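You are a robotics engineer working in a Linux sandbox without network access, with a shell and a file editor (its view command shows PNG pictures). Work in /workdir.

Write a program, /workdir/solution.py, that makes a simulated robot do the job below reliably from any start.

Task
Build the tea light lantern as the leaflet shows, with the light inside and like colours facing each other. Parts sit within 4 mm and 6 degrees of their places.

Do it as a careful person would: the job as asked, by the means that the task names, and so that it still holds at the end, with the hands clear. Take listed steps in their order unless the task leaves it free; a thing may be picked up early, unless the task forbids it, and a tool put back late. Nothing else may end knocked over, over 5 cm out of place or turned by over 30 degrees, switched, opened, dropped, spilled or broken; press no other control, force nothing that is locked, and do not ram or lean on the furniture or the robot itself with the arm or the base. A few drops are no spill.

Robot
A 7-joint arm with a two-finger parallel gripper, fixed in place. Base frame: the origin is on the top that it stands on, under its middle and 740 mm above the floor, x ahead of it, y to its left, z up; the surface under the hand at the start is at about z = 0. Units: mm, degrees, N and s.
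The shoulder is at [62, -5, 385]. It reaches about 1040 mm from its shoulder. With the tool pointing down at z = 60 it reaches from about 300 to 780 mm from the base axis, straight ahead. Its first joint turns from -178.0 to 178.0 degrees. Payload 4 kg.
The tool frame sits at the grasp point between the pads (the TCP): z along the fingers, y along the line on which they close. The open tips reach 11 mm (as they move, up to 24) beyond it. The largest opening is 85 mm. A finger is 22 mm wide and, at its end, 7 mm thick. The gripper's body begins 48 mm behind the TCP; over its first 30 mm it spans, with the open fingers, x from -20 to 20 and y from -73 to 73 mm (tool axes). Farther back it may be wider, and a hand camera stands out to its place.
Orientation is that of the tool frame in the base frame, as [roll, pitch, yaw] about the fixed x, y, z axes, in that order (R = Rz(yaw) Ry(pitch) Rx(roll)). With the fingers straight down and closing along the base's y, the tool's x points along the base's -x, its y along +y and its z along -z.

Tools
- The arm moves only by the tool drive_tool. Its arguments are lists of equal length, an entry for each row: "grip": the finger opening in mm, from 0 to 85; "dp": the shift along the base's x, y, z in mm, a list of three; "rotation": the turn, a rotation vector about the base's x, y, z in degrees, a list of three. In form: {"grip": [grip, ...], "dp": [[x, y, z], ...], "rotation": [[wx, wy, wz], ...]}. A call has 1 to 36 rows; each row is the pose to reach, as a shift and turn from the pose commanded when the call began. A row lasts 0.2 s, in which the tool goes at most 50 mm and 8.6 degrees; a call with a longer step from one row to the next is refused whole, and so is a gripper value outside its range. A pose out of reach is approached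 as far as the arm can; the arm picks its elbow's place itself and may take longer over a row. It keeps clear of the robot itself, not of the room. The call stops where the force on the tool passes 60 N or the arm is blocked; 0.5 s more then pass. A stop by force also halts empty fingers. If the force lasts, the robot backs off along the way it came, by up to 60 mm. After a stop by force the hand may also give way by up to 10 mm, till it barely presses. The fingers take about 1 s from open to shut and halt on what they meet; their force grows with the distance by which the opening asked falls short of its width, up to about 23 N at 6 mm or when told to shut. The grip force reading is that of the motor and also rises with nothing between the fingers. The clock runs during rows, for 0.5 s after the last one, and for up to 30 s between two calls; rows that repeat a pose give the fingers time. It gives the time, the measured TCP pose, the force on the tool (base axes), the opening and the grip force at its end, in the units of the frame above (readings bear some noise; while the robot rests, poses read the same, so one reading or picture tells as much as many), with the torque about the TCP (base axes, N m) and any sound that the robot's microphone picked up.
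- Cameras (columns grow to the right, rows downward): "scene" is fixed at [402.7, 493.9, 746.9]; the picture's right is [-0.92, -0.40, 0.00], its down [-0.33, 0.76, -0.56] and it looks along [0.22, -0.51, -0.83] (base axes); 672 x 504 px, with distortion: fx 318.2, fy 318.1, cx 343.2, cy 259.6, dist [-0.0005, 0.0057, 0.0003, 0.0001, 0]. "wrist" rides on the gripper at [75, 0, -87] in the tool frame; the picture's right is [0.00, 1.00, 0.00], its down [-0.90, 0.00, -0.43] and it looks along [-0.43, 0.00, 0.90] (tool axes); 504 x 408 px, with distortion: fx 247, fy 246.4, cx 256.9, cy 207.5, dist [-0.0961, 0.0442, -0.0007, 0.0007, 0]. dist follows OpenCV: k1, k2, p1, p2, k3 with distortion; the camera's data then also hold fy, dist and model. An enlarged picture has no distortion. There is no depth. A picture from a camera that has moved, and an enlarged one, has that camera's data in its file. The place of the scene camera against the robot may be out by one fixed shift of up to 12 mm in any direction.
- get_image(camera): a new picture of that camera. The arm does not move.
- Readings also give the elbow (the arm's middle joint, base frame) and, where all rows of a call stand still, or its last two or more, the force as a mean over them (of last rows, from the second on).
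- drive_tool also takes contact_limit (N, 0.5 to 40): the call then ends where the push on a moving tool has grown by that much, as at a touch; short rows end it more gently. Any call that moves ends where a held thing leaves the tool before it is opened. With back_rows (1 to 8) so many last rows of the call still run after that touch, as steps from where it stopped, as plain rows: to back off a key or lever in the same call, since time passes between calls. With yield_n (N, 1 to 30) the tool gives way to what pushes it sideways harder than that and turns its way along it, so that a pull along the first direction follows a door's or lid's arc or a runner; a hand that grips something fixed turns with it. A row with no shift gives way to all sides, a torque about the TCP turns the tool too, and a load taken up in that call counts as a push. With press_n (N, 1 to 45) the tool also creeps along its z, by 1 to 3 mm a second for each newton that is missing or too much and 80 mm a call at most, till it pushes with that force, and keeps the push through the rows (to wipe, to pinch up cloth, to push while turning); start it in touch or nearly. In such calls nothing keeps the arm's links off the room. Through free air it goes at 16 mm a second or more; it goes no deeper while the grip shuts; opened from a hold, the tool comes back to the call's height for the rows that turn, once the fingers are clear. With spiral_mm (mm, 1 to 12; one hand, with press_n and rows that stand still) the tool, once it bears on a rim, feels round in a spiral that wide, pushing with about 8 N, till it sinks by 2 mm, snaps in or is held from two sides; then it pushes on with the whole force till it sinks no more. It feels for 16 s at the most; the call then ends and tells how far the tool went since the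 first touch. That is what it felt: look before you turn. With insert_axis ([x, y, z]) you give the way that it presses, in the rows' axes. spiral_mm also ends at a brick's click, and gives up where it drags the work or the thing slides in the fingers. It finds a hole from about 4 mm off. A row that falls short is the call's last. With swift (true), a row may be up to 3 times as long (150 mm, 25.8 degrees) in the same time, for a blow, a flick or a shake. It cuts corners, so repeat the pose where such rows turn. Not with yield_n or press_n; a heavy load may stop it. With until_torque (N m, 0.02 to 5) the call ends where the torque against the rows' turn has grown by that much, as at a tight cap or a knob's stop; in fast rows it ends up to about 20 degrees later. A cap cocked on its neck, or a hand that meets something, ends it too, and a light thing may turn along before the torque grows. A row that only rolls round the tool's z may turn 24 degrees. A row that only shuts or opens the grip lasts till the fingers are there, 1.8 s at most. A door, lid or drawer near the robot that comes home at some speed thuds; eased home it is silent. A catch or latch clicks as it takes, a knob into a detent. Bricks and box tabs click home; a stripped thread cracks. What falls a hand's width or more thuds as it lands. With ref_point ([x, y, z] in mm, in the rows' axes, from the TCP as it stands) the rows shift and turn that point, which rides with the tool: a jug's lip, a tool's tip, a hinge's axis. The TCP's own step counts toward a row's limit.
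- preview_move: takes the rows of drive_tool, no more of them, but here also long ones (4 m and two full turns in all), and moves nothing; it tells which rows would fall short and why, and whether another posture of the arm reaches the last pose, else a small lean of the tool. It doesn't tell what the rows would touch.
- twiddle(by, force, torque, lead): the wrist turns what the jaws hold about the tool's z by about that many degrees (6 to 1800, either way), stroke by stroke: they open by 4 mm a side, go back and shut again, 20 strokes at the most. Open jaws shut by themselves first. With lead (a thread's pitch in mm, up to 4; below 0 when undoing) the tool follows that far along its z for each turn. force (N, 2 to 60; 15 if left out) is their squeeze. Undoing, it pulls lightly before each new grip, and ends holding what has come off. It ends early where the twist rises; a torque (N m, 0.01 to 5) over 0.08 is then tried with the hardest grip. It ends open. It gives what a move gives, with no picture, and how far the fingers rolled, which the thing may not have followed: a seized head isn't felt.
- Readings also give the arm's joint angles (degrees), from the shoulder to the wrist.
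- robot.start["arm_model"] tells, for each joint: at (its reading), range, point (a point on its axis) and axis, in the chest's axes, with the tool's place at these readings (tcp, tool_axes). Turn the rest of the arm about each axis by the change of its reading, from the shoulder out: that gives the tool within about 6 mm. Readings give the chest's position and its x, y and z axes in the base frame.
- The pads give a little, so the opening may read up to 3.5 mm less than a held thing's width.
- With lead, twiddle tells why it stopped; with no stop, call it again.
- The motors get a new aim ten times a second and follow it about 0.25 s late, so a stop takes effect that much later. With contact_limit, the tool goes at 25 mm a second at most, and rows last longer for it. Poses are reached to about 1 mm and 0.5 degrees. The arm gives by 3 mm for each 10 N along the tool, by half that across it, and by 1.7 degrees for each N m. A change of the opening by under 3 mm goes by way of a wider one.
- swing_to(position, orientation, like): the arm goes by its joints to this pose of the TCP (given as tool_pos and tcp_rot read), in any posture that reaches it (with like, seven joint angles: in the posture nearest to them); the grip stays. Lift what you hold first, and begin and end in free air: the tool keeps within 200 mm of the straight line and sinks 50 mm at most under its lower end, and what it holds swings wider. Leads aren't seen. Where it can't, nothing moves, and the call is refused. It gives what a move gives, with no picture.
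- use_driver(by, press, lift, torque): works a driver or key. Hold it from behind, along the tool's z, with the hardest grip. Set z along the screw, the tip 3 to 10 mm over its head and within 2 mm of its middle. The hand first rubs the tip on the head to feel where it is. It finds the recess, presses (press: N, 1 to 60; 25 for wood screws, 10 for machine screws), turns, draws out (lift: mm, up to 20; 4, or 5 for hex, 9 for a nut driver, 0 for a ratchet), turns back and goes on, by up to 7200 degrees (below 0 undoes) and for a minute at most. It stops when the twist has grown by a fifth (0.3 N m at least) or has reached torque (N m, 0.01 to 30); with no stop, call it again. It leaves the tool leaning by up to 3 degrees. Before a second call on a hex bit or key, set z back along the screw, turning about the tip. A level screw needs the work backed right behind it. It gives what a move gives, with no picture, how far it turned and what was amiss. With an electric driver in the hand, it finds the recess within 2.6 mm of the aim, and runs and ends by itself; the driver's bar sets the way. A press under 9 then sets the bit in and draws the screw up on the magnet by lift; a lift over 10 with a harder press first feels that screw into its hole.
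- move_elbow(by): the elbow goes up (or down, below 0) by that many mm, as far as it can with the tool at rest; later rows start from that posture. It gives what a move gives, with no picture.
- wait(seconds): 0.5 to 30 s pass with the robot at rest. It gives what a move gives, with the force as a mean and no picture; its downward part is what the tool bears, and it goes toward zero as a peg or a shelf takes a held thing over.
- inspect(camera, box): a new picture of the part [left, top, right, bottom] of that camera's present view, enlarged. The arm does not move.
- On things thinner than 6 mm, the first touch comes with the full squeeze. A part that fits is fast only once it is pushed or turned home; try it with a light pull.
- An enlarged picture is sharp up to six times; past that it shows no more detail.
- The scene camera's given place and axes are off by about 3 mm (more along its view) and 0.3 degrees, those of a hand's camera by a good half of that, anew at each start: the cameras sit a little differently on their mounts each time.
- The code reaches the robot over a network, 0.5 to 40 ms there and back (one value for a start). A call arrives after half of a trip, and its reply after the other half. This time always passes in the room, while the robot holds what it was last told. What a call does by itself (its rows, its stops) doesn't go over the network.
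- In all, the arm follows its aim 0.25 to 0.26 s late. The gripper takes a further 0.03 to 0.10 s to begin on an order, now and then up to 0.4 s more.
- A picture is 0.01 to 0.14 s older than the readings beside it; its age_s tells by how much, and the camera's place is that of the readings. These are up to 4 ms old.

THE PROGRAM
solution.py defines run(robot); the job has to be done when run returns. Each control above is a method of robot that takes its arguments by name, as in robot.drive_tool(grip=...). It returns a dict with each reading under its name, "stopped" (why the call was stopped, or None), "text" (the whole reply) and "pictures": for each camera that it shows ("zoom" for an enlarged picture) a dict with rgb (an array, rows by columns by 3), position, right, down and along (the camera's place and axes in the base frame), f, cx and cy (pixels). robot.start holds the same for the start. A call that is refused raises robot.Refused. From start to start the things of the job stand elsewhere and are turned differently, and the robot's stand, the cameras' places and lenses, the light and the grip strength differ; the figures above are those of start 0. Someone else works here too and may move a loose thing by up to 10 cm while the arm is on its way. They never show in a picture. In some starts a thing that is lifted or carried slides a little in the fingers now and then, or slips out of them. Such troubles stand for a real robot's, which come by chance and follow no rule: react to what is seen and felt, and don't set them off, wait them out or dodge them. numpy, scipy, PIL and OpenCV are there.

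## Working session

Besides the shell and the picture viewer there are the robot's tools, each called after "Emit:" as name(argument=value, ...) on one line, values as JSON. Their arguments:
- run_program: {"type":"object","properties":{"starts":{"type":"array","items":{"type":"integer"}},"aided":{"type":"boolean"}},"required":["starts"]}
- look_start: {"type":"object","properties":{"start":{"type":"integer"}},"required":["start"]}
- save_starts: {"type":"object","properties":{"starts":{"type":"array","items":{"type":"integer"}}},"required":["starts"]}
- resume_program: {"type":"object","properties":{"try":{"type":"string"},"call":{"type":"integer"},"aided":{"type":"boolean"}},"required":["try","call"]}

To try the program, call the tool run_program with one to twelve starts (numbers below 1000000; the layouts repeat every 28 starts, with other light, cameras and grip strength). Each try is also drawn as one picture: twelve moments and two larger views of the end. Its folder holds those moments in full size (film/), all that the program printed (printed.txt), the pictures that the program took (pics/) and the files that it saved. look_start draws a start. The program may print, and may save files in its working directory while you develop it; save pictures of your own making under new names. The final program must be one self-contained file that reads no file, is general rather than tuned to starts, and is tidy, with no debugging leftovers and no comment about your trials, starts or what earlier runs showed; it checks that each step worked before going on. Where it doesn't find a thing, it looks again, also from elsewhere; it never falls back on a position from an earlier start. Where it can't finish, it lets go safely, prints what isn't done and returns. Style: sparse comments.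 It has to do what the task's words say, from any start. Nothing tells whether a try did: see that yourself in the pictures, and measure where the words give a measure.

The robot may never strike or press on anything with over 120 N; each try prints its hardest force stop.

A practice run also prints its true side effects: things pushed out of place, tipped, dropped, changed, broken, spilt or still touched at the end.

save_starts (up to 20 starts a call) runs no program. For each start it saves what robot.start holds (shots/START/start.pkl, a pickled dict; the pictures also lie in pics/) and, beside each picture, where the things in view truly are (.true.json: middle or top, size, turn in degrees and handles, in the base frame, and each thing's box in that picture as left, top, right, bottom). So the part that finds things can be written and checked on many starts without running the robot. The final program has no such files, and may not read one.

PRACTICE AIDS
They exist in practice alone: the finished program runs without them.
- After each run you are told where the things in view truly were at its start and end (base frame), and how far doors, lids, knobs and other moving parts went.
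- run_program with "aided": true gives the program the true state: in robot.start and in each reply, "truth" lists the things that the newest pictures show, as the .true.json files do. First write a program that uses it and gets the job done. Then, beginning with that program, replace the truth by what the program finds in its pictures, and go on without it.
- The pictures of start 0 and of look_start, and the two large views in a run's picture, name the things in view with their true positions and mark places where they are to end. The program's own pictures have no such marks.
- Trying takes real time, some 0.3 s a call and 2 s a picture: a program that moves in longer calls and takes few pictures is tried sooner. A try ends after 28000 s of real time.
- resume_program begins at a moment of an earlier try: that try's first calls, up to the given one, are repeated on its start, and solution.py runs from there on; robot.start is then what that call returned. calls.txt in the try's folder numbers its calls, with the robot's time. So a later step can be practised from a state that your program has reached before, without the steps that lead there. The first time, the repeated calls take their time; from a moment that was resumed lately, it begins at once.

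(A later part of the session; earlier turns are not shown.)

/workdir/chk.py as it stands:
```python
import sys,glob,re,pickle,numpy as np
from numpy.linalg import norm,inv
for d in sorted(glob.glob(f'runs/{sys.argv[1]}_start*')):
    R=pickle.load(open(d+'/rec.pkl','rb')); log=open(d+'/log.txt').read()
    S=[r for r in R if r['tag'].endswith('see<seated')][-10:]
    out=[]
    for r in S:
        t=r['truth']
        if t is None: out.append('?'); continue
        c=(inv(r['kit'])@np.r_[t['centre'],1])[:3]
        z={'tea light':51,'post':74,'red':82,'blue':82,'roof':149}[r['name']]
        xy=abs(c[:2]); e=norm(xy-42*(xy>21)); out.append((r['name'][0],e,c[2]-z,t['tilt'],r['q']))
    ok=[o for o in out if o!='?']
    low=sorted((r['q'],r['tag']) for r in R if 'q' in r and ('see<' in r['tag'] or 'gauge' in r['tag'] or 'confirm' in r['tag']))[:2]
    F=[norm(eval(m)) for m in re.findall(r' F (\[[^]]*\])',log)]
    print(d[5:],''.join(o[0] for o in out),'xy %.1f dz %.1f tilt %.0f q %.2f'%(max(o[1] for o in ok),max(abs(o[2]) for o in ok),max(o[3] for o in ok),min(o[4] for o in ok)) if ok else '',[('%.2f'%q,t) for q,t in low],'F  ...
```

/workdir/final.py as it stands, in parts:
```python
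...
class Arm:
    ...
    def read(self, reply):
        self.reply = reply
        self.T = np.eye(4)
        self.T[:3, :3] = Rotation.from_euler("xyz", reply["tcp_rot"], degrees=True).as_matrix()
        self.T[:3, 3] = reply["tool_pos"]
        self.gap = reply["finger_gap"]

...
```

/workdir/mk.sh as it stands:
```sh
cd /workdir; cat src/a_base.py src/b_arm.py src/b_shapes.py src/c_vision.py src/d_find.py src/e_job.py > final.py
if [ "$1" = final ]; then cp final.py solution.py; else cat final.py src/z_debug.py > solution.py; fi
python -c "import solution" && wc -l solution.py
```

View /workdir/v/a.png

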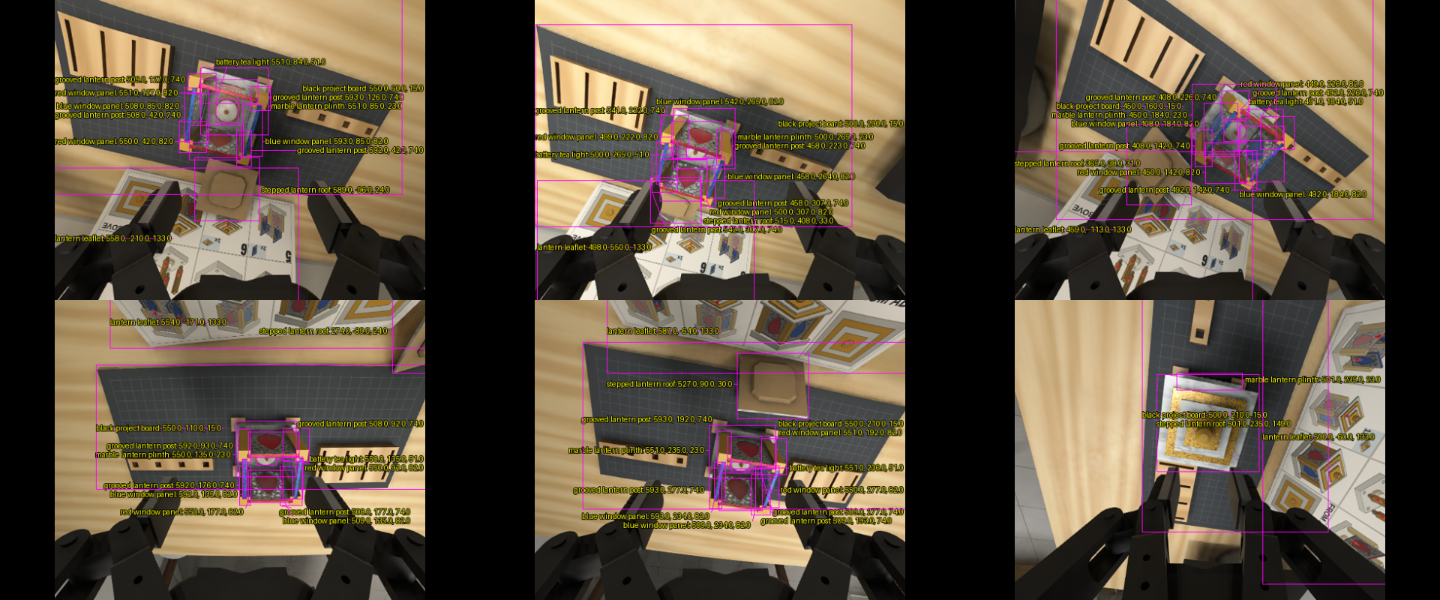

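Emit:
run_program(starts=[400,401,402,403,404,405,406,407,408,409,410,411], aided=true)

```text
start 400: the program ran to its end; ended at 398 s after 323 calls; force stops 0; side effects: none; picture: runs/036_start400/film.png
truly, at the start (base frame, mm): battery tea light middle [31.0, -418.0, 27.0], turned -25.0 degrees; grooved lantern post middle [215.0, -575.0, 70.0], turned -90.0 degrees; grooved lantern post middle [215.0, -628.0, 70.0], turned -90.0 degrees; grooved lantern post middle [215.0, -681.0, 70.0], turned -90.0 degrees; grooved lantern post middle [215.0, -734.0, 70.0], turned -90.0 degrees; red window panel middle [220.0, -325.0, 58.0], turned 180.0 degrees; blue window panel middle [220.0, -275.0, 58.0], turned 180.0 degrees; red window panel middle [220.0, -225.0, 58.0], turned 180.0 degrees; blue window panel middle [220.0, -175.0, 58.0], turned 180.0 degrees; stepped lantern roof middle [87.0, -230.0, 33.0], turned -33.0 degrees; lantern leaflet middle [-111.0, -434.0, 133.0], turned 91.0 degrees; black project board middle [160.0, -450.0, 15.0], turned 90.0 degrees; marble lantern plinth middle [185.0, -450.0, 23.0], turned 90.0 degrees
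truly, at the end (base frame, mm): grooved lantern post middle [228.0, -408.0, 74.0], turned 180.0 degrees; grooved lantern post middle [227.0, -493.0, 74.0], turned 90.0 degrees; grooved lantern post middle [143.0, -493.0, 74.0], turned 0.0 degrees; red window panel middle [227.0, -450.0, 82.0], turned 89.0 degrees; stepped lantern roof middle [185.0, -451.0, 149.0], turned 0.0 degrees; marble lantern plinth middle [185.0, -450.0, 23.0], turned 90.0 degrees; black project board middle [160.0, -450.0, 15.0], turned 90.0 degrees; lantern leaflet middle [-111.0, -434.0, 133.0], turned 91.0 degrees
The lantern is built. FALSE:

start 401: the program ran to its end; ended at 437 s after 328 calls; force stops 0; side effects: none; picture: runs/036_start401/film.png
truly, at the start (base frame, mm): battery tea light middle [573.0, 360.0, 25.0], turned -68.0 degrees; grooved lantern post middle [675.0, 265.0, 70.0], turned 0.0 degrees; grooved lantern post middle [728.0, 265.0, 70.0], turned 0.0 degrees; grooved lantern post middle [781.0, 265.0, 70.0], turned 0.0 degrees; grooved lantern post middle [834.0, 265.0, 70.0], turned 0.0 degrees; red window panel middle [425.0, 270.0, 58.0], turned -90.0 degrees; blue window panel middle [375.0, 270.0, 58.0], turned -90.0 degrees; red window panel middle [325.0, 270.0, 58.0], turned -90.0 degrees; blue window panel middle [275.0, 270.0, 58.0], turned -90.0 degrees; stepped lantern roof middle [319.0, 150.0, 33.0], turned 9.0 degrees; marble lantern plinth middle [550.0, 235.0, 23.0], turned -180.0 degrees; black project board middle [550.0, 210.0, 15.0], turned -180.0 degrees
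truly, at the end (base frame, mm): grooved lantern post middle [507.0, 277.0, 74.0], turned -90.0 degrees; grooved lantern post middle [592.0, 277.0, 74.0], turned -180.0 degrees; grooved lantern post middle [508.0, 193.0, 74.0], turned 0.0 degrees; grooved lantern post middle [592.0, 193.0, 74.0], turned 90.0 degrees; red window panel middle [550.0, 277.0, 82.0], turned -180.0 degrees; blue window panel middle [508.0, 235.0, 82.0], turned -90.0 degrees; stepped lantern roof middle [549.0, 234.0, 149.0], turned 0.0 degrees; marble lantern plinth middle [550.0, 235.0, 23.0], turned -180.0 degrees; black project board middle [550.0, 210.0, 15.0], turned 180.0 degrees; lantern leaflet middle [629.0, -61.0, 133.0], turned 179.0 degrees
The lantern is built. FALSE: descend/

start 402: the program ran to its end; ended at 392 s after 310 calls; force stops 0; side effects: none; picture: runs/036_start402/film.png
truly, at the start (base frame, mm): battery tea light middle [463.0, 86.0, 27.0], turned 88.0 degrees; grooved lantern post middle [675.0, 215.0, 70.0], turned 0.0 degrees; grooved lantern post middle [728.0, 215.0, 70.0], turned 0.0 degrees; grooved lantern post middle [781.0, 215.0, 70.0], turned 0.0 degrees; grooved lantern post middle [834.0, 215.0, 70.0], turned 0.0 degrees; red window panel middle [425.0, 220.0, 58.0], turned -90.0 degrees; blue window panel middle [375.0, 220.0, 58.0], turned -90.0 degrees; red window panel middle [325.0, 220.0, 58.0], turned -90.0 degrees; blue window panel middle [275.0, 220.0, 58.0], turned -90.0 degrees; stepped lantern roof middle [365.0, 85.0, 33.0], turned -180.0 degrees
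truly, at the end (base frame, mm): grooved lantern post middle [507.0, 227.0, 74.0], turned -90.0 degrees; grooved lantern post middle [591.0, 227.0, 74.0], turned -180.0 degrees; grooved lantern post middle [508.0, 142.0, 74.0], turned 0.0 degrees; grooved lantern post middle [592.0, 143.0, 74.0], turned 90.0 degrees; red window panel middle [549.0, 227.0, 82.0], turned -180.0 degrees; stepped lantern roof middle [550.0, 185.0, 149.0], turned -180.0 degrees; marble lantern plinth middle [549.0, 185.0, 23.0], turned -180.0 degrees; black project board middle [550.0, 160.0, 15.0], turned -180.0 degrees; lantern leaflet middle [552.0, -93.0, 133.0], turned -180.0 degrees
The lantern is built. FALSE:

start 403: the program ran to its end; ended at 432 s after 350 calls; force stops 0; side effects: none; picture: runs/036_start403/film.png
truly, at the start (base frame, mm): battery tea light middle [515.0, 88.0, 27.0], turned 109.0 degrees; grooved lantern post middle [675.0, 215.0, 70.0], turned 0.0 degrees; grooved lantern post middle [728.0, 215.0, 70.0], turned 0.0 degrees; grooved lantern post middle [781.0, 215.0, 70.0], turned 0.0 degrees; grooved lantern post middle [834.0, 215.0, 70.0], turned 0.0 degrees; red window panel middle [425.0, 220.0, 58.0], turned -90.0 degrees; blue window panel middle [375.0, 220.0, 58.0], turned -90.0 degrees; red window panel middle [325.0, 220.0, 58.0], turned -90.0 degrees; blue window panel middle [275.0, 220.0, 58.0], turned -90.0 degrees; stepped lantern roof middle [314.0, 76.0, 33.0], turned -111.0 degrees; lantern leaflet middle [550.0, -110.0, 133.0], turned 180.0 degrees; marble lantern plinth middle [550.0, 185.0, 23.0], turned -180.0 degrees; black project board middle [550.0, 160.0, 15.0], turned -180.0 degrees
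truly, at the end (base frame, mm): grooved lantern post middle [509.0, 227.0, 74.0], turned -90.0 degrees; grooved lantern post middle [593.0, 227.0, 74.0], turned -180.0 degrees; grooved lantern post middle [509.0, 143.0, 74.0], turned 0.0 degrees; grooved lantern post middle [593.0, 143.0, 74.0], turned 90.0 degrees; red window panel middle [551.0, 227.0, 82.0], turned 180.0 degrees; blue window panel middle [509.0, 185.0, 82.0], turned -90.0 degrees; stepped lantern roof middle [550.0, 185.0, 149.0], turned -90.0 degrees; marble lantern plinth middle [550.0, 185.0, 23.0], turned -180.0 degrees; black project board middle [550.0, 160.0, 15.0], turned 180.0 degrees; lantern leaflet middle [550.0, -110.0, 133.0], turned 180.0 degrees
The lantern is built. FALSE: descend/

start 404: the program ran to its end; ended at 422 s after 332 calls; force stops 0; side effects: none; picture: runs/036_start404/film.png
truly, at the start (base frame, mm): battery tea light middle [769.0, 187.0, 27.0], turned 29.0 degrees; grooved lantern post middle [675.0, 115.0, 70.0], turned 0.0 degrees; grooved lantern post middle [728.0, 115.0, 70.0], turned 0.0 degrees; grooved lantern post middle [781.0, 115.0, 70.0], turned 0.0 degrees; grooved lantern post middle [834.0, 115.0, 70.0], turned 0.0 degrees; red window panel middle [425.0, 120.0, 58.0], turned -90.0 degrees; blue window panel middle [375.0, 120.0, 58.0], turned -90.0 degrees; red window panel middle [325.0, 120.0, 58.0], turned -90.0 degrees; blue window panel middle [275.0, 120.0, 58.0], turned -90.0 degrees; stepped lantern roof middle [355.0, 4.0, 33.0], turned 171.0 degrees
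truly, at the end (base frame, mm): grooved lantern post middle [508.0, 128.0, 74.0], turned -90.0 degrees; grooved lantern post middle [593.0, 128.0, 74.0], turned 180.0 degrees; grooved lantern post middle [508.0, 44.0, 74.0], turned 0.0 degrees; grooved lantern post middle [592.0, 43.0, 74.0], turned 89.0 degrees; red window panel middle [550.0, 128.0, 82.0], turned 179.0 degrees; blue window panel middle [508.0, 86.0, 82.0], turned 90.0 degrees; stepped lantern roof middle [551.0, 87.0, 149.0], turned 180.0 degrees; marble lantern plinth middle [550.0, 86.0, 23.0], turned 180.0 degrees; black project board middle [550.0, 60.0, 15.0], turned -180.0 degrees; lantern leaflet middle [559.0, -206.0, 133.0], turned -179.0 degrees
The lantern is built. FALSE:

start 405: the program ran to its end; ended at 430 s after 339 calls; force stops 0; side effects: none; picture: runs/036_start405/film.png
truly, at the start (base frame, mm): battery tea light middle [540.0, 130.0, 27.0], turned 112.0 degrees; grooved lantern post middle [625.0, 265.0, 70.0], turned 0.0 degrees; grooved lantern post middle [678.0, 265.0, 70.0], turned 0.0 degrees; grooved lantern post middle [731.0, 265.0, 70.0], turned 0.0 degrees; grooved lantern post middle [784.0, 265.0, 70.0], turned 0.0 degrees; red window panel middle [375.0, 270.0, 58.0], turned -90.0 degrees; blue window panel middle [325.0, 270.0, 58.0], turned -90.0 degrees; red window panel middle [275.0, 270.0, 58.0], turned -90.0 degrees; blue window panel middle [225.0, 270.0, 58.0], turned -90.0 degrees; stepped lantern roof middle [336.0, 109.0, 33.0], turned 0.0 degrees; lantern leaflet middle [500.0, -60.0, 133.0], turned 180.0 degrees; marble lantern plinth middle [500.0, 235.0, 23.0], turned -180.0 degrees; black project board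 middle [500.0, 210.0, 15.0], turned -180.0 degrees
truly, at the end (base frame, mm): grooved lantern post middle [459.0, 278.0, 74.0], turned -90.0 degrees; grooved lantern post middle [543.0, 278.0, 74.0], turned -180.0 degrees; red window panel middle [501.0, 278.0, 82.0], turned 180.0 degrees; stepped lantern roof middle [501.0, 236.0, 149.0], turned 0.0 degrees; marble lantern plinth middle [501.0, 236.0, 23.0], turned 180.0 degrees; black project board middle [500.0, 210.0, 15.0], turned 180.0 degrees; lantern leaflet middle [500.0, -60.0, 133.0], turned 180.0 degrees
The lantern is built. FALSE: go carry/post put_back/ seated/

start 406: the program ran to its end; ended at 397 s after 304 calls; force stops 0; side effects: none; picture: runs/036_start406/film.png
truly, at the start (base frame, mm): battery tea light middle [547.0, 359.0, 27.0], turned 19.0 degrees; grooved lantern post middle [375.0, 235.0, 70.0], turned 180.0 degrees; grooved lantern post middle [322.0, 235.0, 70.0], turned 180.0 degrees; grooved lantern post middle [269.0, 235.0, 70.0], turned 180.0 degrees; grooved lantern post middle [216.0, 235.0, 70.0], turned 180.0 degrees; red window panel middle [625.0, 230.0, 58.0], turned 90.0 degrees; blue window panel middle [675.0, 230.0, 58.0], turned 90.0 degrees; red window panel middle [725.0, 230.0, 58.0], turned 90.0 degrees; blue window panel middle [775.0, 230.0, 58.0], turned 90.0 degrees; stepped lantern roof middle [747.0, 363.0, 33.0], turned -87.0 degrees; lantern leaflet middle [498.0, 550.0, 133.0], turned -2.0 degrees
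truly, at the end (base frame, mm): grooved lantern post middle [457.0, 306.0, 74.0], turned -90.0 degrees; grooved lantern post middle [542.0, 223.0, 74.0], turned 90.0 degrees; grooved lantern post middle [458.0, 222.0, 74.0], turned 0.0 degrees; red window panel middle [501.0, 223.0, 82.0], turned 0.0 degrees; blue window panel middle [457.0, 264.0, 82.0], turned -90.0 degrees; stepped lantern roof middle [500.0, 265.0, 149.0], turned -89.0 degrees; marble lantern plinth middle [500.0, 265.0, 23.0], turned 0.0 degrees; black project board middle [500.0, 290.0, 15.0], turned 0.0 degrees; lantern leaflet middle [498.0, 550.0, 133.0], turned -2.0 degrees
The lantern is built. FALSE:

start 407: the program ran to its end; ended at 440 s after 350 calls; force stops 0; side effects: none; picture: runs/036_start407/film.png
truly, at the start (base frame, mm): battery tea light middle [500.0, 56.0, 27.0], turned 136.0 degrees; grooved lantern post middle [575.0, 215.0, 70.0], turned 0.0 degrees; grooved lantern post middle [628.0, 215.0, 70.0], turned 0.0 degrees; grooved lantern post middle [681.0, 215.0, 70.0], turned 0.0 degrees; grooved lantern post middle [734.0, 215.0, 70.0], turned 0.0 degrees; red window panel middle [325.0, 220.0, 58.0], turned -90.0 degrees; blue window panel middle [275.0, 220.0, 58.0], turned -90.0 degrees; red window panel middle [225.0, 220.0, 58.0], turned -90.0 degrees; blue window panel middle [175.0, 220.0, 58.0], turned -90.0 degrees; stepped lantern roof middle [220.0, 77.0, 33.0], turned 93.0 degrees; lantern leaflet middle [459.0, -113.0, 133.0], turned 179.0 degrees
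truly, at the end (base frame, mm): grooved lantern post middle [408.0, 226.0, 74.0], turned -90.0 degrees; grooved lantern post middle [492.0, 142.0, 74.0], turned 90.0 degrees; grooved lantern post middle [492.0, 226.0, 74.0], turned -180.0 degrees; blue window panel middle [493.0, 184.0, 82.0], turned -90.0 degrees; red window panel middle [450.0, 226.0, 82.0], turned -180.0 degrees; stepped lantern roof middle [450.0, 184.0, 149.0], turned 90.0 degrees; marble lantern plinth middle [450.0, 184.0, 23.0], turned -180.0 degrees; black project board middle [450.0, 160.0, 15.0], turned -180.0 degrees; lantern leaflet middle [459.0, -113.0, 133.0], turned 179.0 degrees
The lantern is built. FALSE: descend/

start 408: the program ran to its end; ended at 420 s after 324 calls; force stops 0; side effects: none; picture: runs/036_start408/film.png
truly, at the start (base frame, mm): battery tea light middle [734.0, 106.0, 27.0], turned -14.0 degrees; grooved lantern post middle [675.0, 165.0, 70.0], turned 0.0 degrees; grooved lantern post middle [728.0, 165.0, 70.0], turned 0.0 degrees; grooved lantern post middle [781.0, 165.0, 70.0], turned 0.0 degrees; grooved lantern post middle [834.0, 165.0, 70.0], turned 0.0 degrees; red window panel middle [425.0, 170.0, 58.0], turned -90.0 degrees; blue window panel middle [375.0, 170.0, 58.0], turned -90.0 degrees; red window panel middle [325.0, 170.0, 58.0], turned -90.0 degrees; blue window panel middle [275.0, 170.0, 58.0], turned -90.0 degrees; stepped lantern roof middle [334.0, 35.0, 33.0], turned 128.0 degrees; marble lantern plinth middle [550.0, 135.0, 23.0], turned -180.0 degrees; black project board middle [550.0, 110.0, 15.0], turned -180.0 degrees; lantern leaflet middle [553.0, -163.0, 133.0], turned -179.0 degrees
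truly, at the end (base frame, mm): grooved lantern post middle [509.0, 177.0, 74.0], turned -90.0 degrees; grooved lantern post middle [592.0, 177.0, 74.0], turned -180.0 degrees; grooved lantern post middle [509.0, 92.0, 74.0], turned 0.0 degrees; red window panel middle [550.0, 176.0, 82.0], turned 180.0 degrees; blue window panel middle [508.0, 134.0, 82.0], turned -90.0 degrees; stepped lantern roof middle [549.0, 134.0, 149.0], turned -180.0 degrees; marble lantern plinth middle [551.0, 135.0, 23.0], turned -180.0 degrees; black project board middle [550.0, 110.0, 15.0], turned -180.0 degrees; lantern leaflet middle [553.0, -163.0, 133.0], turned -179.0 degrees
The lantern is built. FALSE:

start 409: the program ran to its end; ended at 419 s after 326 calls; force stops 0; side effects: none; picture: runs/036_start409/film.png
truly, at the start (base frame, mm): battery tea light middle [567.0, -10.0, 27.0], turned 3.0 degrees; grooved lantern post middle [725.0, 115.0, 70.0], turned 0.0 degrees; grooved lantern post middle [778.0, 115.0, 70.0], turned 0.0 degrees; grooved lantern post middle [831.0, 115.0, 70.0], turned 0.0 degrees; grooved lantern post middle [884.0, 115.0, 70.0], turned 0.0 degrees; red window panel middle [475.0, 120.0, 58.0], turned -90.0 degrees; blue window panel middle [425.0, 120.0, 58.0], turned -90.0 degrees; red window panel middle [375.0, 120.0, 58.0], turned -90.0 degrees; blue window panel middle [325.0, 120.0, 58.0], turned -90.0 degrees; stepped lantern roof middle [340.0, -23.0, 33.0], turned 99.0 degrees; lantern leaflet middle [600.0, -210.0, 133.0], turned 180.0 degrees; marble lantern plinth middle [600.0, 85.0, 23.0], turned -180.0 degrees; black project board middle [600.0, 60.0, 15.0], turned -180.0 degrees
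truly, at the end (base frame, mm): grooved lantern post middle [641.0, 127.0, 74.0], turned 180.0 degrees; grooved lantern post middle [558.0, 127.0, 74.0], turned -90.0 degrees; grooved lantern post middle [558.0, 43.0, 74.0], turned 0.0 degrees; grooved lantern post middle [641.0, 43.0, 74.0], turned 90.0 degrees; red window panel middle [600.0, 127.0, 82.0], turned 180.0 degrees; blue window panel middle [558.0, 84.0, 82.0], turned -90.0 degrees; stepped lantern roof middle [598.0, 85.0, 149.0], turned 89.0 degrees; marble lantern plinth middle [600.0, 85.0, 23.0], turned 180.0 degrees; black project board middle [600.0, 60.0, 15.0], turned 180.0 degrees; lantern leaflet middle [600.0, -210.0, 133.0], turned 180.0 degrees
The lantern is built. FALSE:

start 410: the program ran to its end; ended at 416 s after 316 calls; force stops 0; side effects: none; picture: runs/036_start410/film.png
truly, at the start (base frame, mm): battery tea light middle [658.0, 366.0, 23.0], turned -34.0 degrees; grooved lantern post middle [675.0, 265.0, 70.0], turned 0.0 degrees; grooved lantern post middle [728.0, 265.0, 70.0], turned 0.0 degrees; grooved lantern post middle [781.0, 265.0, 70.0], turned 0.0 degrees; grooved lantern post middle [834.0, 265.0, 70.0], turned 0.0 degrees; red window panel middle [425.0, 270.0, 58.0], turned -90.0 degrees; blue window panel middle [375.0, 270.0, 58.0], turned -90.0 degrees; red window panel middle [325.0, 270.0, 58.0], turned -90.0 degrees; blue window panel middle [275.0, 270.0, 58.0], turned -90.0 degrees; stepped lantern roof middle [365.0, 135.0, 33.0], turned -180.0 degrees; marble lantern plinth middle [550.0, 235.0, 23.0], turned -180.0 degrees; black project board middle [550.0, 210.0, 15.0], turned -180.0 degrees; lantern leaflet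 middle [587.0, -63.0, 133.0], turned 180.0 degrees
truly, at the end (base frame, mm): grooved lantern post middle [508.0, 277.0, 74.0], turned -88.0 degrees; grooved lantern post middle [593.0, 278.0, 74.0], turned -180.0 degrees; grooved lantern post middle [509.0, 193.0, 74.0], turned 0.0 degrees; red window panel middle [550.0, 278.0, 82.0], turned -180.0 degrees; blue window panel middle [509.0, 235.0, 82.0], turned -90.0 degrees; stepped lantern roof middle [551.0, 235.0, 149.0], turned 180.0 degrees; marble lantern plinth middle [550.0, 235.0, 23.0], turned -180.0 degrees; black project board middle [550.0, 210.0, 15.0], turned -180.0 degrees; lantern leaflet middle [587.0, -63.0, 133.0], turned 180.0 degrees
The lantern is built. FALSE:

start 411: the program ran to its end; ended at 388 s after 303 calls; force stops 0; side effects: none; picture: runs/036_start411/film.png
truly, at the start (base frame, mm): battery tea light middle [641.0, 236.0, 27.0], turned -177.0 degrees; grooved lantern post middle [675.0, 165.0, 70.0], turned 0.0 degrees; grooved lantern post middle [728.0, 165.0, 70.0], turned 0.0 degrees; grooved lantern post middle [781.0, 165.0, 70.0], turned 0.0 degrees; grooved lantern post middle [834.0, 165.0, 70.0], turned 0.0 degrees; red window panel middle [425.0, 170.0, 58.0], turned -90.0 degrees; blue window panel middle [375.0, 170.0, 58.0], turned -90.0 degrees; red window panel middle [325.0, 170.0, 58.0], turned -90.0 degrees; blue window panel middle [275.0, 170.0, 58.0], turned -90.0 degrees; stepped lantern roof middle [325.0, 38.0, 33.0], turned 102.0 degrees; lantern leaflet middle [571.0, -151.0, 133.0], turned -179.0 degrees; marble lantern plinth middle [550.0, 135.0, 23.0], turned -180.0 degrees; black project board middle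 [550.0, 110.0, 15.0], turned -180.0 degrees
truly, at the end (base frame, mm): grooved lantern post middle [508.0, 177.0, 74.0], turned -90.0 degrees; grooved lantern post middle [592.0, 178.0, 74.0], turned 180.0 degrees; grooved lantern post middle [509.0, 93.0, 74.0], turned 0.0 degrees; grooved lantern post middle [592.0, 94.0, 74.0], turned 90.0 degrees; red window panel middle [550.0, 178.0, 82.0], turned -180.0 degrees; blue window panel middle [592.0, 136.0, 82.0], turned -90.0 degrees; blue window panel middle [509.0, 135.0, 82.0], turned -90.0 degrees; stepped lantern roof middle [551.0, 136.0, 149.0], turned 90.0 degrees; marble lantern plinth middle [550.0, 135.0, 23.0], turned -180.0 degrees; black project board middle [550.0, 110.0, 15.0], turned -180.0 degrees; lantern leaflet middle [571.0, -151.0, 133.0], turned -179.0 degrees
The lantern is built. FALSE:
```

```bash
cd /workdir; python chk.py 036 | cut -c1-165; rm -rf runs/00[5-9]_*/pics runs/01*/pics runs/02[0-6]*/pics 2>/dev/null; du -sh runs
```

```text
036_start400 tpppprbrbr xy 1.4 dz 0.2 tilt 0 q 0.84 [('0.64', 'tea light gauge<lower'), ('0.77', 'post see<descend')] F 5 hops 10 heard 0
036_start401 tpppprbrbr xy 1.5 dz 0.3 tilt 0 q 0.86 [('0.19', 'tea light see<approach'), ('0.23', 'tea light see<descend')] F 6 hops 10 heard 0
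036_start402 tpppprbrbr xy 1.4 dz 0.2 tilt 0 q 0.83 [('0.79', 'post see<descend'), ('0.80', 'tea light gauge<lower')] F 6 hops 10 heard 0
036_start403 tpppprbrbr xy 1.1 dz 0.2 tilt 0 q 0.64 [('0.64', 'red see<seated'), ('0.75', 'post see<descend')] F 6 hops 10 heard 0
036_start404 tpppprbrbr xy 1.9 dz 0.0 tilt 0 q 0.89 [('0.66', 'tea light gauge<lower'), ('0.75', 'tea light gauge<carry')] F 5 hops 10 heard 0
036_start405 tpppprbrbr xy 1.0 dz 0.2 tilt 0 q 0.61 [('0.61', 'red see<seated'), ('0.76', 'tea light gauge<lower')] F 6 hops 10 heard 0
036_start406 tpppprbrbr xy 1.6 dz 0.1 tilt 0 q 0.77 [('0.72', 'post gauge<take'), ('0.75', 'tea light gauge<lower')] F 5 hops 10 heard 0
036_start407 tpppprbrbr xy 1.6 dz 0.0 tilt 0 q 0.65 [('0.13', 'tea light see<approach'), ('0.23', 'tea light see<descend')] F 5 hops 10 heard 0
036_start408 tpppprbrbr xy 1.6 dz 0.1 tilt 0 q 0.86 [('0.54', 'tea light gauge<lower'), ('0.58', 'tea light gauge<lower')] F 5 hops 10 heard 0
036_start409 tpppprbrbr xy 2.0 dz 0.1 tilt 0 q 0.87 [('0.68', 'tea light gauge<lower'), ('0.74', 'post see<approach')] F 6 hops 10 heard 0
036_start410 tpppprbrbr xy 1.3 dz 0.3 tilt 0 q 0.86 [('0.80', 'post see<descend'), ('0.84', 'post gauge<take')] F 4 hops 10 heard 0
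036_start411 tpppprbrbr xy 1.4 dz 0.1 tilt 0 q 0.85 [('0.68', 'tea light gauge<lower'), ('0.85', 'blue see<seated')] F 6 hops 10 heard 0
7.4G	runs
```

Emit:
run_program(starts=[500,501,502,503,504,505,506,507,508,509,510,512], aided=true)

```text
start 500: the program ran to its end; ended at 466 s after 347 calls; force stops 0; side effects: none; picture: runs/037_start500/film.png
truly, at the start (base frame, mm): battery tea light middle [165.0, 286.0, 23.0], turned 5.0 degrees; grooved lantern post middle [375.0, 235.0, 70.0], turned 180.0 degrees; grooved lantern post middle [322.0, 235.0, 70.0], turned 180.0 degrees; grooved lantern post middle [269.0, 235.0, 70.0], turned 180.0 degrees; grooved lantern post middle [216.0, 235.0, 70.0], turned 180.0 degrees; red window panel middle [625.0, 230.0, 58.0], turned 90.0 degrees; blue window panel middle [675.0, 230.0, 58.0], turned 90.0 degrees; red window panel middle [725.0, 230.0, 58.0], turned 90.0 degrees; blue window panel middle [775.0, 230.0, 58.0], turned 90.0 degrees; stepped lantern roof middle [693.0, 346.0, 33.0], turned -92.0 degrees; lantern leaflet middle [487.0, 556.0, 133.0], turned 1.0 degrees; marble lantern plinth middle [500.0, 265.0, 23.0], turned 0.0 degrees; black project board middle [500.0, 290.0, 15.0], turned 0.0 degrees
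truly, at the end (base frame, mm): grooved lantern post middle [458.0, 307.0, 74.0], turned -90.0 degrees; grooved lantern post middle [542.0, 223.0, 74.0], turned 91.0 degrees; grooved lantern post middle [458.0, 223.0, 74.0], turned 0.0 degrees; red window panel middle [500.0, 223.0, 82.0], turned 0.0 degrees; stepped lantern roof middle [500.0, 267.0, 149.0], turned -90.0 degrees; marble lantern plinth middle [500.0, 265.0, 23.0], turned 0.0 degrees; black project board middle [500.0, 290.0, 15.0], turned 0.0 degrees; lantern leaflet middle [487.0, 556.0, 133.0], turned 1.0 degrees
The lantern is built. FALSE: take/red panel

start 501: the program ran to its end; ended at 436 s after 341 calls; force stops 0; side effects: none; picture: runs/037_start501/film.png
truly, at the start (base frame, mm): battery tea light middle [787.0, 102.0, 27.0], turned -111.0 degrees; grooved lantern post middle [675.0, 215.0, 70.0], turned 0.0 degrees; grooved lantern post middle [728.0, 215.0, 70.0], turned 0.0 degrees; grooved lantern post middle [781.0, 215.0, 70.0], turned 0.0 degrees; grooved lantern post middle [834.0, 215.0, 70.0], turned 0.0 degrees; red window panel middle [425.0, 220.0, 58.0], turned -90.0 degrees; blue window panel middle [375.0, 220.0, 58.0], turned -90.0 degrees; red window panel middle [325.0, 220.0, 58.0], turned -90.0 degrees; blue window panel middle [275.0, 220.0, 58.0], turned -90.0 degrees; stepped lantern roof middle [389.0, 87.0, 33.0], turned 121.0 degrees; marble lantern plinth middle [550.0, 185.0, 23.0], turned -180.0 degrees; black project board middle [550.0, 160.0, 15.0], turned -180.0 degrees; lantern leaflet middle [552.0, -112.0, 133.0], turned -179.0 degrees
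truly, at the end (base frame, mm): grooved lantern post middle [508.0, 227.0, 74.0], turned -90.0 degrees; grooved lantern post middle [592.0, 227.0, 74.0], turned 180.0 degrees; grooved lantern post middle [509.0, 143.0, 74.0], turned 0.0 degrees; red window panel middle [551.0, 227.0, 82.0], turned -180.0 degrees; blue window panel middle [509.0, 185.0, 82.0], turned -90.0 degrees; stepped lantern roof middle [550.0, 185.0, 149.0], turned 90.0 degrees; marble lantern plinth middle [550.0, 185.0, 23.0], turned -180.0 degrees; black project board middle [550.0, 159.0, 15.0], turned -180.0 degrees; lantern leaflet middle [552.0, -112.0, 133.0], turned -179.0 degrees
The lantern is built. FALSE:

start 502: the program ran to its end; ended at 456 s after 344 calls; force stops 0; side effects: none; picture: runs/037_start502/film.png
truly, at the start (base frame, mm): battery tea light middle [394.0, 166.0, 27.0], turned 73.0 degrees; grooved lantern post middle [375.0, 235.0, 70.0], turned 180.0 degrees; grooved lantern post middle [322.0, 235.0, 70.0], turned 180.0 degrees; grooved lantern post middle [269.0, 235.0, 70.0], turned 180.0 degrees; grooved lantern post middle [216.0, 235.0, 70.0], turned 180.0 degrees; red window panel middle [625.0, 230.0, 58.0], turned 90.0 degrees; blue window panel middle [675.0, 230.0, 58.0], turned 90.0 degrees; red window panel middle [725.0, 230.0, 58.0], turned 90.0 degrees; blue window panel middle [775.0, 230.0, 58.0], turned 90.0 degrees; stepped lantern roof middle [699.0, 340.0, 33.0], turned -90.0 degrees; lantern leaflet middle [504.0, 556.0, 133.0], turned 0.0 degrees
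truly, at the end (base frame, mm): grooved lantern post middle [542.0, 307.0, 74.0], turned -180.0 degrees; grooved lantern post middle [457.0, 306.0, 74.0], turned -90.0 degrees; red window panel middle [500.0, 307.0, 82.0], turned 0.0 degrees; stepped lantern roof middle [500.0, 265.0, 149.0], turned -90.0 degrees; marble lantern plinth middle [500.0, 265.0, 23.0], turned 0.0 degrees; black project board middle [500.0, 290.0, 15.0], turned 0.0 degrees; lantern leaflet middle [504.0, 556.0, 133.0], turned 0.0 degrees
The lantern is built. FALSE: take/blue panel

start 503: the program ran to its end; ended at 487 s after 381 calls; force stops 0; side effects: none; picture: runs/037_start503/film.png
truly, at the start (base frame, mm): battery tea light middle [762.0, 147.0, 27.0], turned -24.0 degrees; grooved lantern post middle [675.0, 215.0, 70.0], turned 0.0 degrees; grooved lantern post middle [728.0, 215.0, 70.0], turned 0.0 degrees; grooved lantern post middle [781.0, 215.0, 70.0], turned 0.0 degrees; grooved lantern post middle [834.0, 215.0, 70.0], turned 0.0 degrees; red window panel middle [425.0, 220.0, 58.0], turned -90.0 degrees; blue window panel middle [375.0, 220.0, 58.0], turned -90.0 degrees; red window panel middle [325.0, 220.0, 58.0], turned -90.0 degrees; blue window panel middle [275.0, 220.0, 58.0], turned -90.0 degrees; stepped lantern roof middle [365.0, 85.0, 33.0], turned -180.0 degrees; marble lantern plinth middle [550.0, 185.0, 23.0], turned -180.0 degrees; black project board middle [550.0, 160.0, 15.0], turned -180.0 degrees; lantern leaflet middle [565.0, -103.0, 133.0], turned -179.0 degrees
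truly, at the end (base frame, mm): grooved lantern post middle [509.0, 228.0, 74.0], turned -90.0 degrees; grooved lantern post middle [592.0, 228.0, 74.0], turned 179.0 degrees; grooved lantern post middle [508.0, 144.0, 74.0], turned 0.0 degrees; grooved lantern post middle [592.0, 144.0, 74.0], turned 90.0 degrees; red window panel middle [550.0, 228.0, 82.0], turned -180.0 degrees; blue window panel middle [509.0, 187.0, 82.0], turned -90.0 degrees; stepped lantern roof middle [550.0, 187.0, 149.0], turned 180.0 degrees; marble lantern plinth middle [551.0, 186.0, 23.0], turned 180.0 degrees; black project board middle [550.0, 160.0, 15.0], turned 180.0 degrees; lantern leaflet middle [565.0, -103.0, 133.0], turned -179.0 degrees
The lantern is built. FALSE: descend/

start 504: the program ran to its end; ended at 454 s after 337 calls; force stops 0; side effects: none; picture: runs/037_start504/film.png
truly, at the start (base frame, mm): battery tea light middle [124.0, 325.0, 19.0], turned -51.0 degrees; grooved lantern post middle [375.0, 235.0, 70.0], turned 180.0 degrees; grooved lantern post middle [322.0, 235.0, 70.0], turned 180.0 degrees; grooved lantern post middle [269.0, 235.0, 70.0], turned 180.0 degrees; grooved lantern post middle [216.0, 235.0, 70.0], turned 180.0 degrees; red window panel middle [625.0, 230.0, 58.0], turned 90.0 degrees; blue window panel middle [675.0, 230.0, 58.0], turned 90.0 degrees; red window panel middle [725.0, 230.0, 58.0], turned 90.0 degrees; blue window panel middle [775.0, 230.0, 58.0], turned 90.0 degrees; stepped lantern roof middle [755.0, 369.0, 33.0], turned -56.0 degrees
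truly, at the end (base frame, mm): grooved lantern post middle [459.0, 307.0, 74.0], turned -88.0 degrees; grooved lantern post middle [543.0, 223.0, 74.0], turned 90.0 degrees; grooved lantern post middle [459.0, 223.0, 74.0], turned 0.0 degrees; red window panel middle [500.0, 223.0, 82.0], turned 0.0 degrees; stepped lantern roof middle [502.0, 265.0, 149.0], turned -90.0 degrees; marble lantern plinth middle [501.0, 265.0, 23.0], turned 0.0 degrees; black project board middle [500.0, 290.0, 15.0], turned 0.0 degrees; lantern leaflet middle [504.0, 565.0, 133.0], turned 1.0 degrees
The lantern is built. FALSE:

start 505: the program ran to its end; ended at 602 s after 443 calls; force stops 0; side effects: none; picture: runs/037_start505/film.png
truly, at the start (base frame, mm): battery tea light middle [764.0, 170.0, 27.0], turned -100.0 degrees; grooved lantern post middle [675.0, 215.0, 70.0], turned 0.0 degrees; grooved lantern post middle [728.0, 215.0, 70.0], turned 0.0 degrees; grooved lantern post middle [781.0, 215.0, 70.0], turned 0.0 degrees; grooved lantern post middle [834.0, 215.0, 70.0], turned 0.0 degrees; red window panel middle [425.0, 220.0, 58.0], turned -90.0 degrees; blue window panel middle [375.0, 220.0, 58.0], turned -90.0 degrees; red window panel middle [325.0, 220.0, 58.0], turned -90.0 degrees; blue window panel middle [275.0, 220.0, 58.0], turned -90.0 degrees; stepped lantern roof middle [365.0, 85.0, 33.0], turned -180.0 degrees
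truly, at the end (base frame, mm): grooved lantern post middle [508.0, 226.0, 74.0], turned -89.0 degrees; grooved lantern post middle [592.0, 227.0, 74.0], turned -180.0 degrees; grooved lantern post middle [508.0, 142.0, 74.0], turned 0.0 degrees; grooved lantern post middle [592.0, 143.0, 74.0], turned 90.0 degrees; red window panel middle [550.0, 226.0, 82.0], turned -180.0 degrees; stepped lantern roof middle [550.0, 184.0, 149.0], turned -180.0 degrees; marble lantern plinth middle [550.0, 185.0, 23.0], turned -180.0 degrees; black project board middle [550.0, 160.0, 15.0], turned -180.0 degrees; lantern leaflet middle [625.0, -112.0, 133.0], turned 178.0 degrees
The lantern is built. FALSE: seated/ go carry/post put_back/ seated/ seated/

start 506: the program ran to its end; ended at 380 s after 290 calls; force stops 0; side effects: none; picture: runs/037_start506/film.png
truly, at the start (base frame, mm): battery tea light middle [551.0, 286.0, 27.0], turned 102.0 degrees; grooved lantern post middle [625.0, 215.0, 70.0], turned 0.0 degrees; grooved lantern post middle [678.0, 215.0, 70.0], turned 0.0 degrees; grooved lantern post middle [731.0, 215.0, 70.0], turned 0.0 degrees; grooved lantern post middle [784.0, 215.0, 70.0], turned 0.0 degrees; red window panel middle [375.0, 220.0, 58.0], turned -90.0 degrees; blue window panel middle [325.0, 220.0, 58.0], turned -90.0 degrees; red window panel middle [275.0, 220.0, 58.0], turned -90.0 degrees; blue window panel middle [225.0, 220.0, 58.0], turned -90.0 degrees; stepped lantern roof middle [252.0, 68.0, 33.0], turned -168.0 degrees; lantern leaflet middle [500.0, -110.0, 133.0], turned 180.0 degrees
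truly, at the end (base frame, mm): grooved lantern post middle [458.0, 226.0, 74.0], turned -89.0 degrees; grooved lantern post middle [542.0, 227.0, 74.0], turned -180.0 degrees; grooved lantern post middle [543.0, 143.0, 74.0], turned 90.0 degrees; blue window panel middle [543.0, 185.0, 82.0], turned -90.0 degrees; red window panel middle [500.0, 227.0, 82.0], turned -179.0 degrees; stepped lantern roof middle [500.0, 185.0, 149.0], turned -180.0 degrees; marble lantern plinth middle [500.0, 185.0, 23.0], turned -180.0 degrees; black project board middle [500.0, 160.0, 15.0], turned -180.0 degrees; lantern leaflet middle [500.0, -110.0, 133.0], turned 180.0 degrees
The lantern is built. FALSE:

start 507: the program ran to its end; ended at 474 s after 364 calls; force stops 0; side effects: none; picture: runs/037_start507/film.png
truly, at the start (base frame, mm): battery tea light middle [737.0, 265.0, 27.0], turned -170.0 degrees; grooved lantern post middle [625.0, 215.0, 70.0], turned 0.0 degrees; grooved lantern post middle [678.0, 215.0, 70.0], turned 0.0 degrees; grooved lantern post middle [731.0, 215.0, 70.0], turned 0.0 degrees; grooved lantern post middle [784.0, 215.0, 70.0], turned 0.0 degrees; red window panel middle [375.0, 220.0, 58.0], turned -90.0 degrees; blue window panel middle [325.0, 220.0, 58.0], turned -90.0 degrees; red window panel middle [275.0, 220.0, 58.0], turned -90.0 degrees; blue window panel middle [225.0, 220.0, 58.0], turned -90.0 degrees; stepped lantern roof middle [321.0, 98.0, 33.0], turned -171.0 degrees; lantern leaflet middle [525.0, -112.0, 133.0], turned 179.0 degrees; marble lantern plinth middle [500.0, 185.0, 23.0], turned -180.0 degrees; black project board middle [500.0, 160.0, 15.0], turned -180.0 degrees
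truly, at the end (base frame, mm): grooved lantern post middle [458.0, 228.0, 74.0], turned -90.0 degrees; grooved lantern post middle [542.0, 228.0, 74.0], turned -180.0 degrees; grooved lantern post middle [542.0, 144.0, 74.0], turned 90.0 degrees; red window panel middle [500.0, 228.0, 82.0], turned -180.0 degrees; stepped lantern roof middle [500.0, 186.0, 149.0], turned -180.0 degrees; marble lantern plinth middle [500.0, 186.0, 23.0], turned -180.0 degrees; black project board middle [500.0, 160.0, 15.0], turned 180.0 degrees; lantern leaflet middle [525.0, -112.0, 133.0], turned 179.0 degrees
The lantern is built. FALSE: take/tea light

start 508: the program ran to its end; ended at 390 s after 313 calls; force stops 0; side effects: none; picture: runs/037_start508/film.png
truly, at the start (base frame, mm): battery tea light middle [767.0, 83.0, 27.0], turned 171.0 degrees; grooved lantern post middle [675.0, 215.0, 70.0], turned 0.0 degrees; grooved lantern post middle [728.0, 215.0, 70.0], turned 0.0 degrees; grooved lantern post middle [781.0, 215.0, 70.0], turned 0.0 degrees; grooved lantern post middle [834.0, 215.0, 70.0], turned 0.0 degrees; red window panel middle [425.0, 220.0, 58.0], turned -90.0 degrees; blue window panel middle [375.0, 220.0, 58.0], turned -90.0 degrees; red window panel middle [325.0, 220.0, 58.0], turned -90.0 degrees; blue window panel middle [275.0, 220.0, 58.0], turned -90.0 degrees; stepped lantern roof middle [365.0, 85.0, 33.0], turned -180.0 degrees; lantern leaflet middle [535.0, -108.0, 133.0], turned -180.0 degrees; marble lantern plinth middle [550.0, 185.0, 23.0], turned -180.0 degrees; black project board middle [550.0, 160.0, 15.0], turned -180.0 degrees
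truly, at the end (base frame, mm): grooved lantern post middle [509.0, 227.0, 74.0], turned -90.0 degrees; grooved lantern post middle [593.0, 226.0, 74.0], turned -180.0 degrees; grooved lantern post middle [509.0, 142.0, 74.0], turned 0.0 degrees; grooved lantern post middle [593.0, 142.0, 74.0], turned 90.0 degrees; red window panel middle [550.0, 227.0, 82.0], turned 180.0 degrees; blue window panel middle [509.0, 183.0, 82.0], turned -90.0 degrees; stepped lantern roof middle [551.0, 184.0, 149.0], turned -180.0 degrees; marble lantern plinth middle [551.0, 184.0, 23.0], turned -180.0 degrees; black project board middle [550.0, 160.0, 15.0], turned -180.0 degrees; lantern leaflet middle [535.0, -108.0, 133.0], turned -180.0 degrees
The lantern is built. FALSE:

start 509: the program ran to its end; ended at 409 s after 319 calls; force stops 0; side effects: none; picture: runs/037_start509/film.png
truly, at the start (base frame, mm): battery tea light middle [172.0, -704.0, 27.0], turned -4.0 degrees; grooved lantern post middle [265.0, -625.0, 70.0], turned -90.0 degrees; grooved lantern post middle [265.0, -678.0, 70.0], turned -90.0 degrees; grooved lantern post middle [265.0, -731.0, 70.0], turned -90.0 degrees; grooved lantern post middle [265.0, -784.0, 70.0], turned -90.0 degrees; red window panel middle [270.0, -375.0, 58.0], turned 180.0 degrees; blue window panel middle [270.0, -325.0, 58.0], turned 180.0 degrees; red window panel middle [270.0, -275.0, 58.0], turned 180.0 degrees; blue window panel middle [270.0, -225.0, 58.0], turned 180.0 degrees; stepped lantern roof middle [142.0, -264.0, 33.0], turned -94.0 degrees; lantern leaflet middle [-53.0, -479.0, 133.0], turned 93.0 degrees; marble lantern plinth middle [235.0, -500.0, 23.0], turned 90.0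 degrees; black project board middle [210.0, -500.0, 15.0], turned 90.0 degrees
truly, at the end (base frame, mm): grooved lantern post middle [277.0, -459.0, 74.0], turned 180.0 degrees; grooved lantern post middle [277.0, -542.0, 74.0], turned 90.0 degrees; grooved lantern post middle [193.0, -542.0, 74.0], turned 1.0 degrees; red window panel middle [277.0, -500.0, 82.0], turned 90.0 degrees; stepped lantern roof middle [236.0, -501.0, 149.0], turned -91.0 degrees; marble lantern plinth middle [235.0, -500.0, 23.0], turned 90.0 degrees; black project board middle [210.0, -500.0, 15.0], turned 90.0 degrees; lantern leaflet middle [-53.0, -479.0, 133.0], turned 93.0 degrees
The lantern is built. FALSE: take/post

start 510: the program ran to its end; ended at 389 s after 308 calls; force stops 0; side effects: none; picture: runs/037_start510/film.png
truly, at the start (base frame, mm): battery tea light middle [700.0, 276.0, 27.0], turned 78.0 degrees; grooved lantern post middle [675.0, 215.0, 70.0], turned 0.0 degrees; grooved lantern post middle [728.0, 215.0, 70.0], turned 0.0 degrees; grooved lantern post middle [781.0, 215.0, 70.0], turned 0.0 degrees; grooved lantern post middle [834.0, 215.0, 70.0], turned 0.0 degrees; red window panel middle [425.0, 220.0, 58.0], turned -90.0 degrees; blue window panel middle [375.0, 220.0, 58.0], turned -90.0 degrees; red window panel middle [325.0, 220.0, 58.0], turned -90.0 degrees; blue window panel middle [275.0, 220.0, 58.0], turned -90.0 degrees; stepped lantern roof middle [406.0, 74.0, 33.0], turned -95.0 degrees; marble lantern plinth middle [550.0, 185.0, 23.0], turned -180.0 degrees; black project board middle [550.0, 160.0, 15.0], turned -180.0 degrees
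truly, at the end (base frame, mm): grooved lantern post middle [508.0, 227.0, 74.0], turned -90.0 degrees; grooved lantern post middle [592.0, 227.0, 74.0], turned -180.0 degrees; grooved lantern post middle [508.0, 143.0, 74.0], turned 0.0 degrees; red window panel middle [550.0, 227.0, 82.0], turned -180.0 degrees; blue window panel middle [508.0, 185.0, 82.0], turned -90.0 degrees; stepped lantern roof middle [550.0, 185.0, 149.0], turned -90.0 degrees; marble lantern plinth middle [550.0, 185.0, 23.0], turned -180.0 degrees; black project board middle [550.0, 160.0, 15.0], turned -180.0 degrees; lantern leaflet middle [413.0, -117.0, 133.0], turned 180.0 degrees
The lantern is built. FALSE:

start 512: the program ran to its end; ended at 377 s after 300 calls; force stops 0; side effects: none; picture: runs/037_start512/film.png
truly, at the start (base frame, mm): battery tea light middle [31.0, -418.0, 27.0], turned -25.0 degrees; grooved lantern post middle [215.0, -575.0, 70.0], turned -90.0 degrees; grooved lantern post middle [215.0, -628.0, 70.0], turned -90.0 degrees; grooved lantern post middle [215.0, -681.0, 70.0], turned -90.0 degrees; grooved lantern post middle [215.0, -734.0, 70.0], turned -90.0 degrees; red window panel middle [220.0, -325.0, 58.0], turned -180.0 degrees; blue window panel middle [220.0, -275.0, 58.0], turned -180.0 degrees; red window panel middle [220.0, -225.0, 58.0], turned -180.0 degrees; blue window panel middle [220.0, -175.0, 58.0], turned -180.0 degrees; stepped lantern roof middle [87.0, -230.0, 33.0], turned -33.0 degrees
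truly, at the end (base frame, mm): grooved lantern post middle [228.0, -492.0, 74.0], turned 90.0 degrees; grooved lantern post middle [143.0, -408.0, 74.0], turned -90.0 degrees; grooved lantern post middle [143.0, -492.0, 74.0], turned 1.0 degrees; stepped lantern roof middle [186.0, -450.0, 149.0], turned 0.0 degrees; marble lantern plinth middle [185.0, -450.0, 23.0], turned 90.0 degrees; black project board middle [160.0, -450.0, 15.0], turned 90.0 degrees; lantern leaflet middle [-111.0, -434.0, 133.0], turned 91.0 degrees
The lantern is built. FALSE:
```

```bash
cd /workdir && sh mk.sh final && wc -l solution.py && diff solution.py final.py && echo same; grep -n "truth\|pickle\|open(" solution.py | head; python -c "import ast;ast.parse(open('solution.py').read())"; ls; ls -d runs/* 2>/dev/null | tail -5
```

```text
1604 solution.py
1604 solution.py
same
all.txt
chk.py
data
dev.py
dimfit.py
ed.py
final.py
lb.sh
lg.sh
lib0.py
lib1.py
lib2.py
mk.sh
mkx.sh
mont.py
o1.txt
o2.txt
pics
qs.py
runs
rv.py
rv2.py
shots
show.py
solution.py
src
src_v1
src_v2
src_v3
src_v4
start0
t1.py
t10.py
t11.py
t12.py
t13.py
t14.py
t15.py
t16.py
t17.py
t18.py
t19.py
t2.py
t20.py
t21.py
t22.py
t23.py
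t24.py
t25.py
t26.py
t27.py
t28.py
t29.py
t3.py
t30.py
t31.py
t32.py
t33.py
t34.py
t35.py
t36.py
t37.py
t38.py
t39.py
t3h.py
t4.py
t40.py
t41.py
t42.py
t43.py
t44.py
t45.py
t5.py
t6.py
t7.py
t8.py
t9.py
t_ba.py
t_geo.py
t_null.py
t_null2.py
tab.py
tools.py
v
runs/037_start507
runs/037_start508
runs/037_start509
runs/037_start510
runs/037_start512
```

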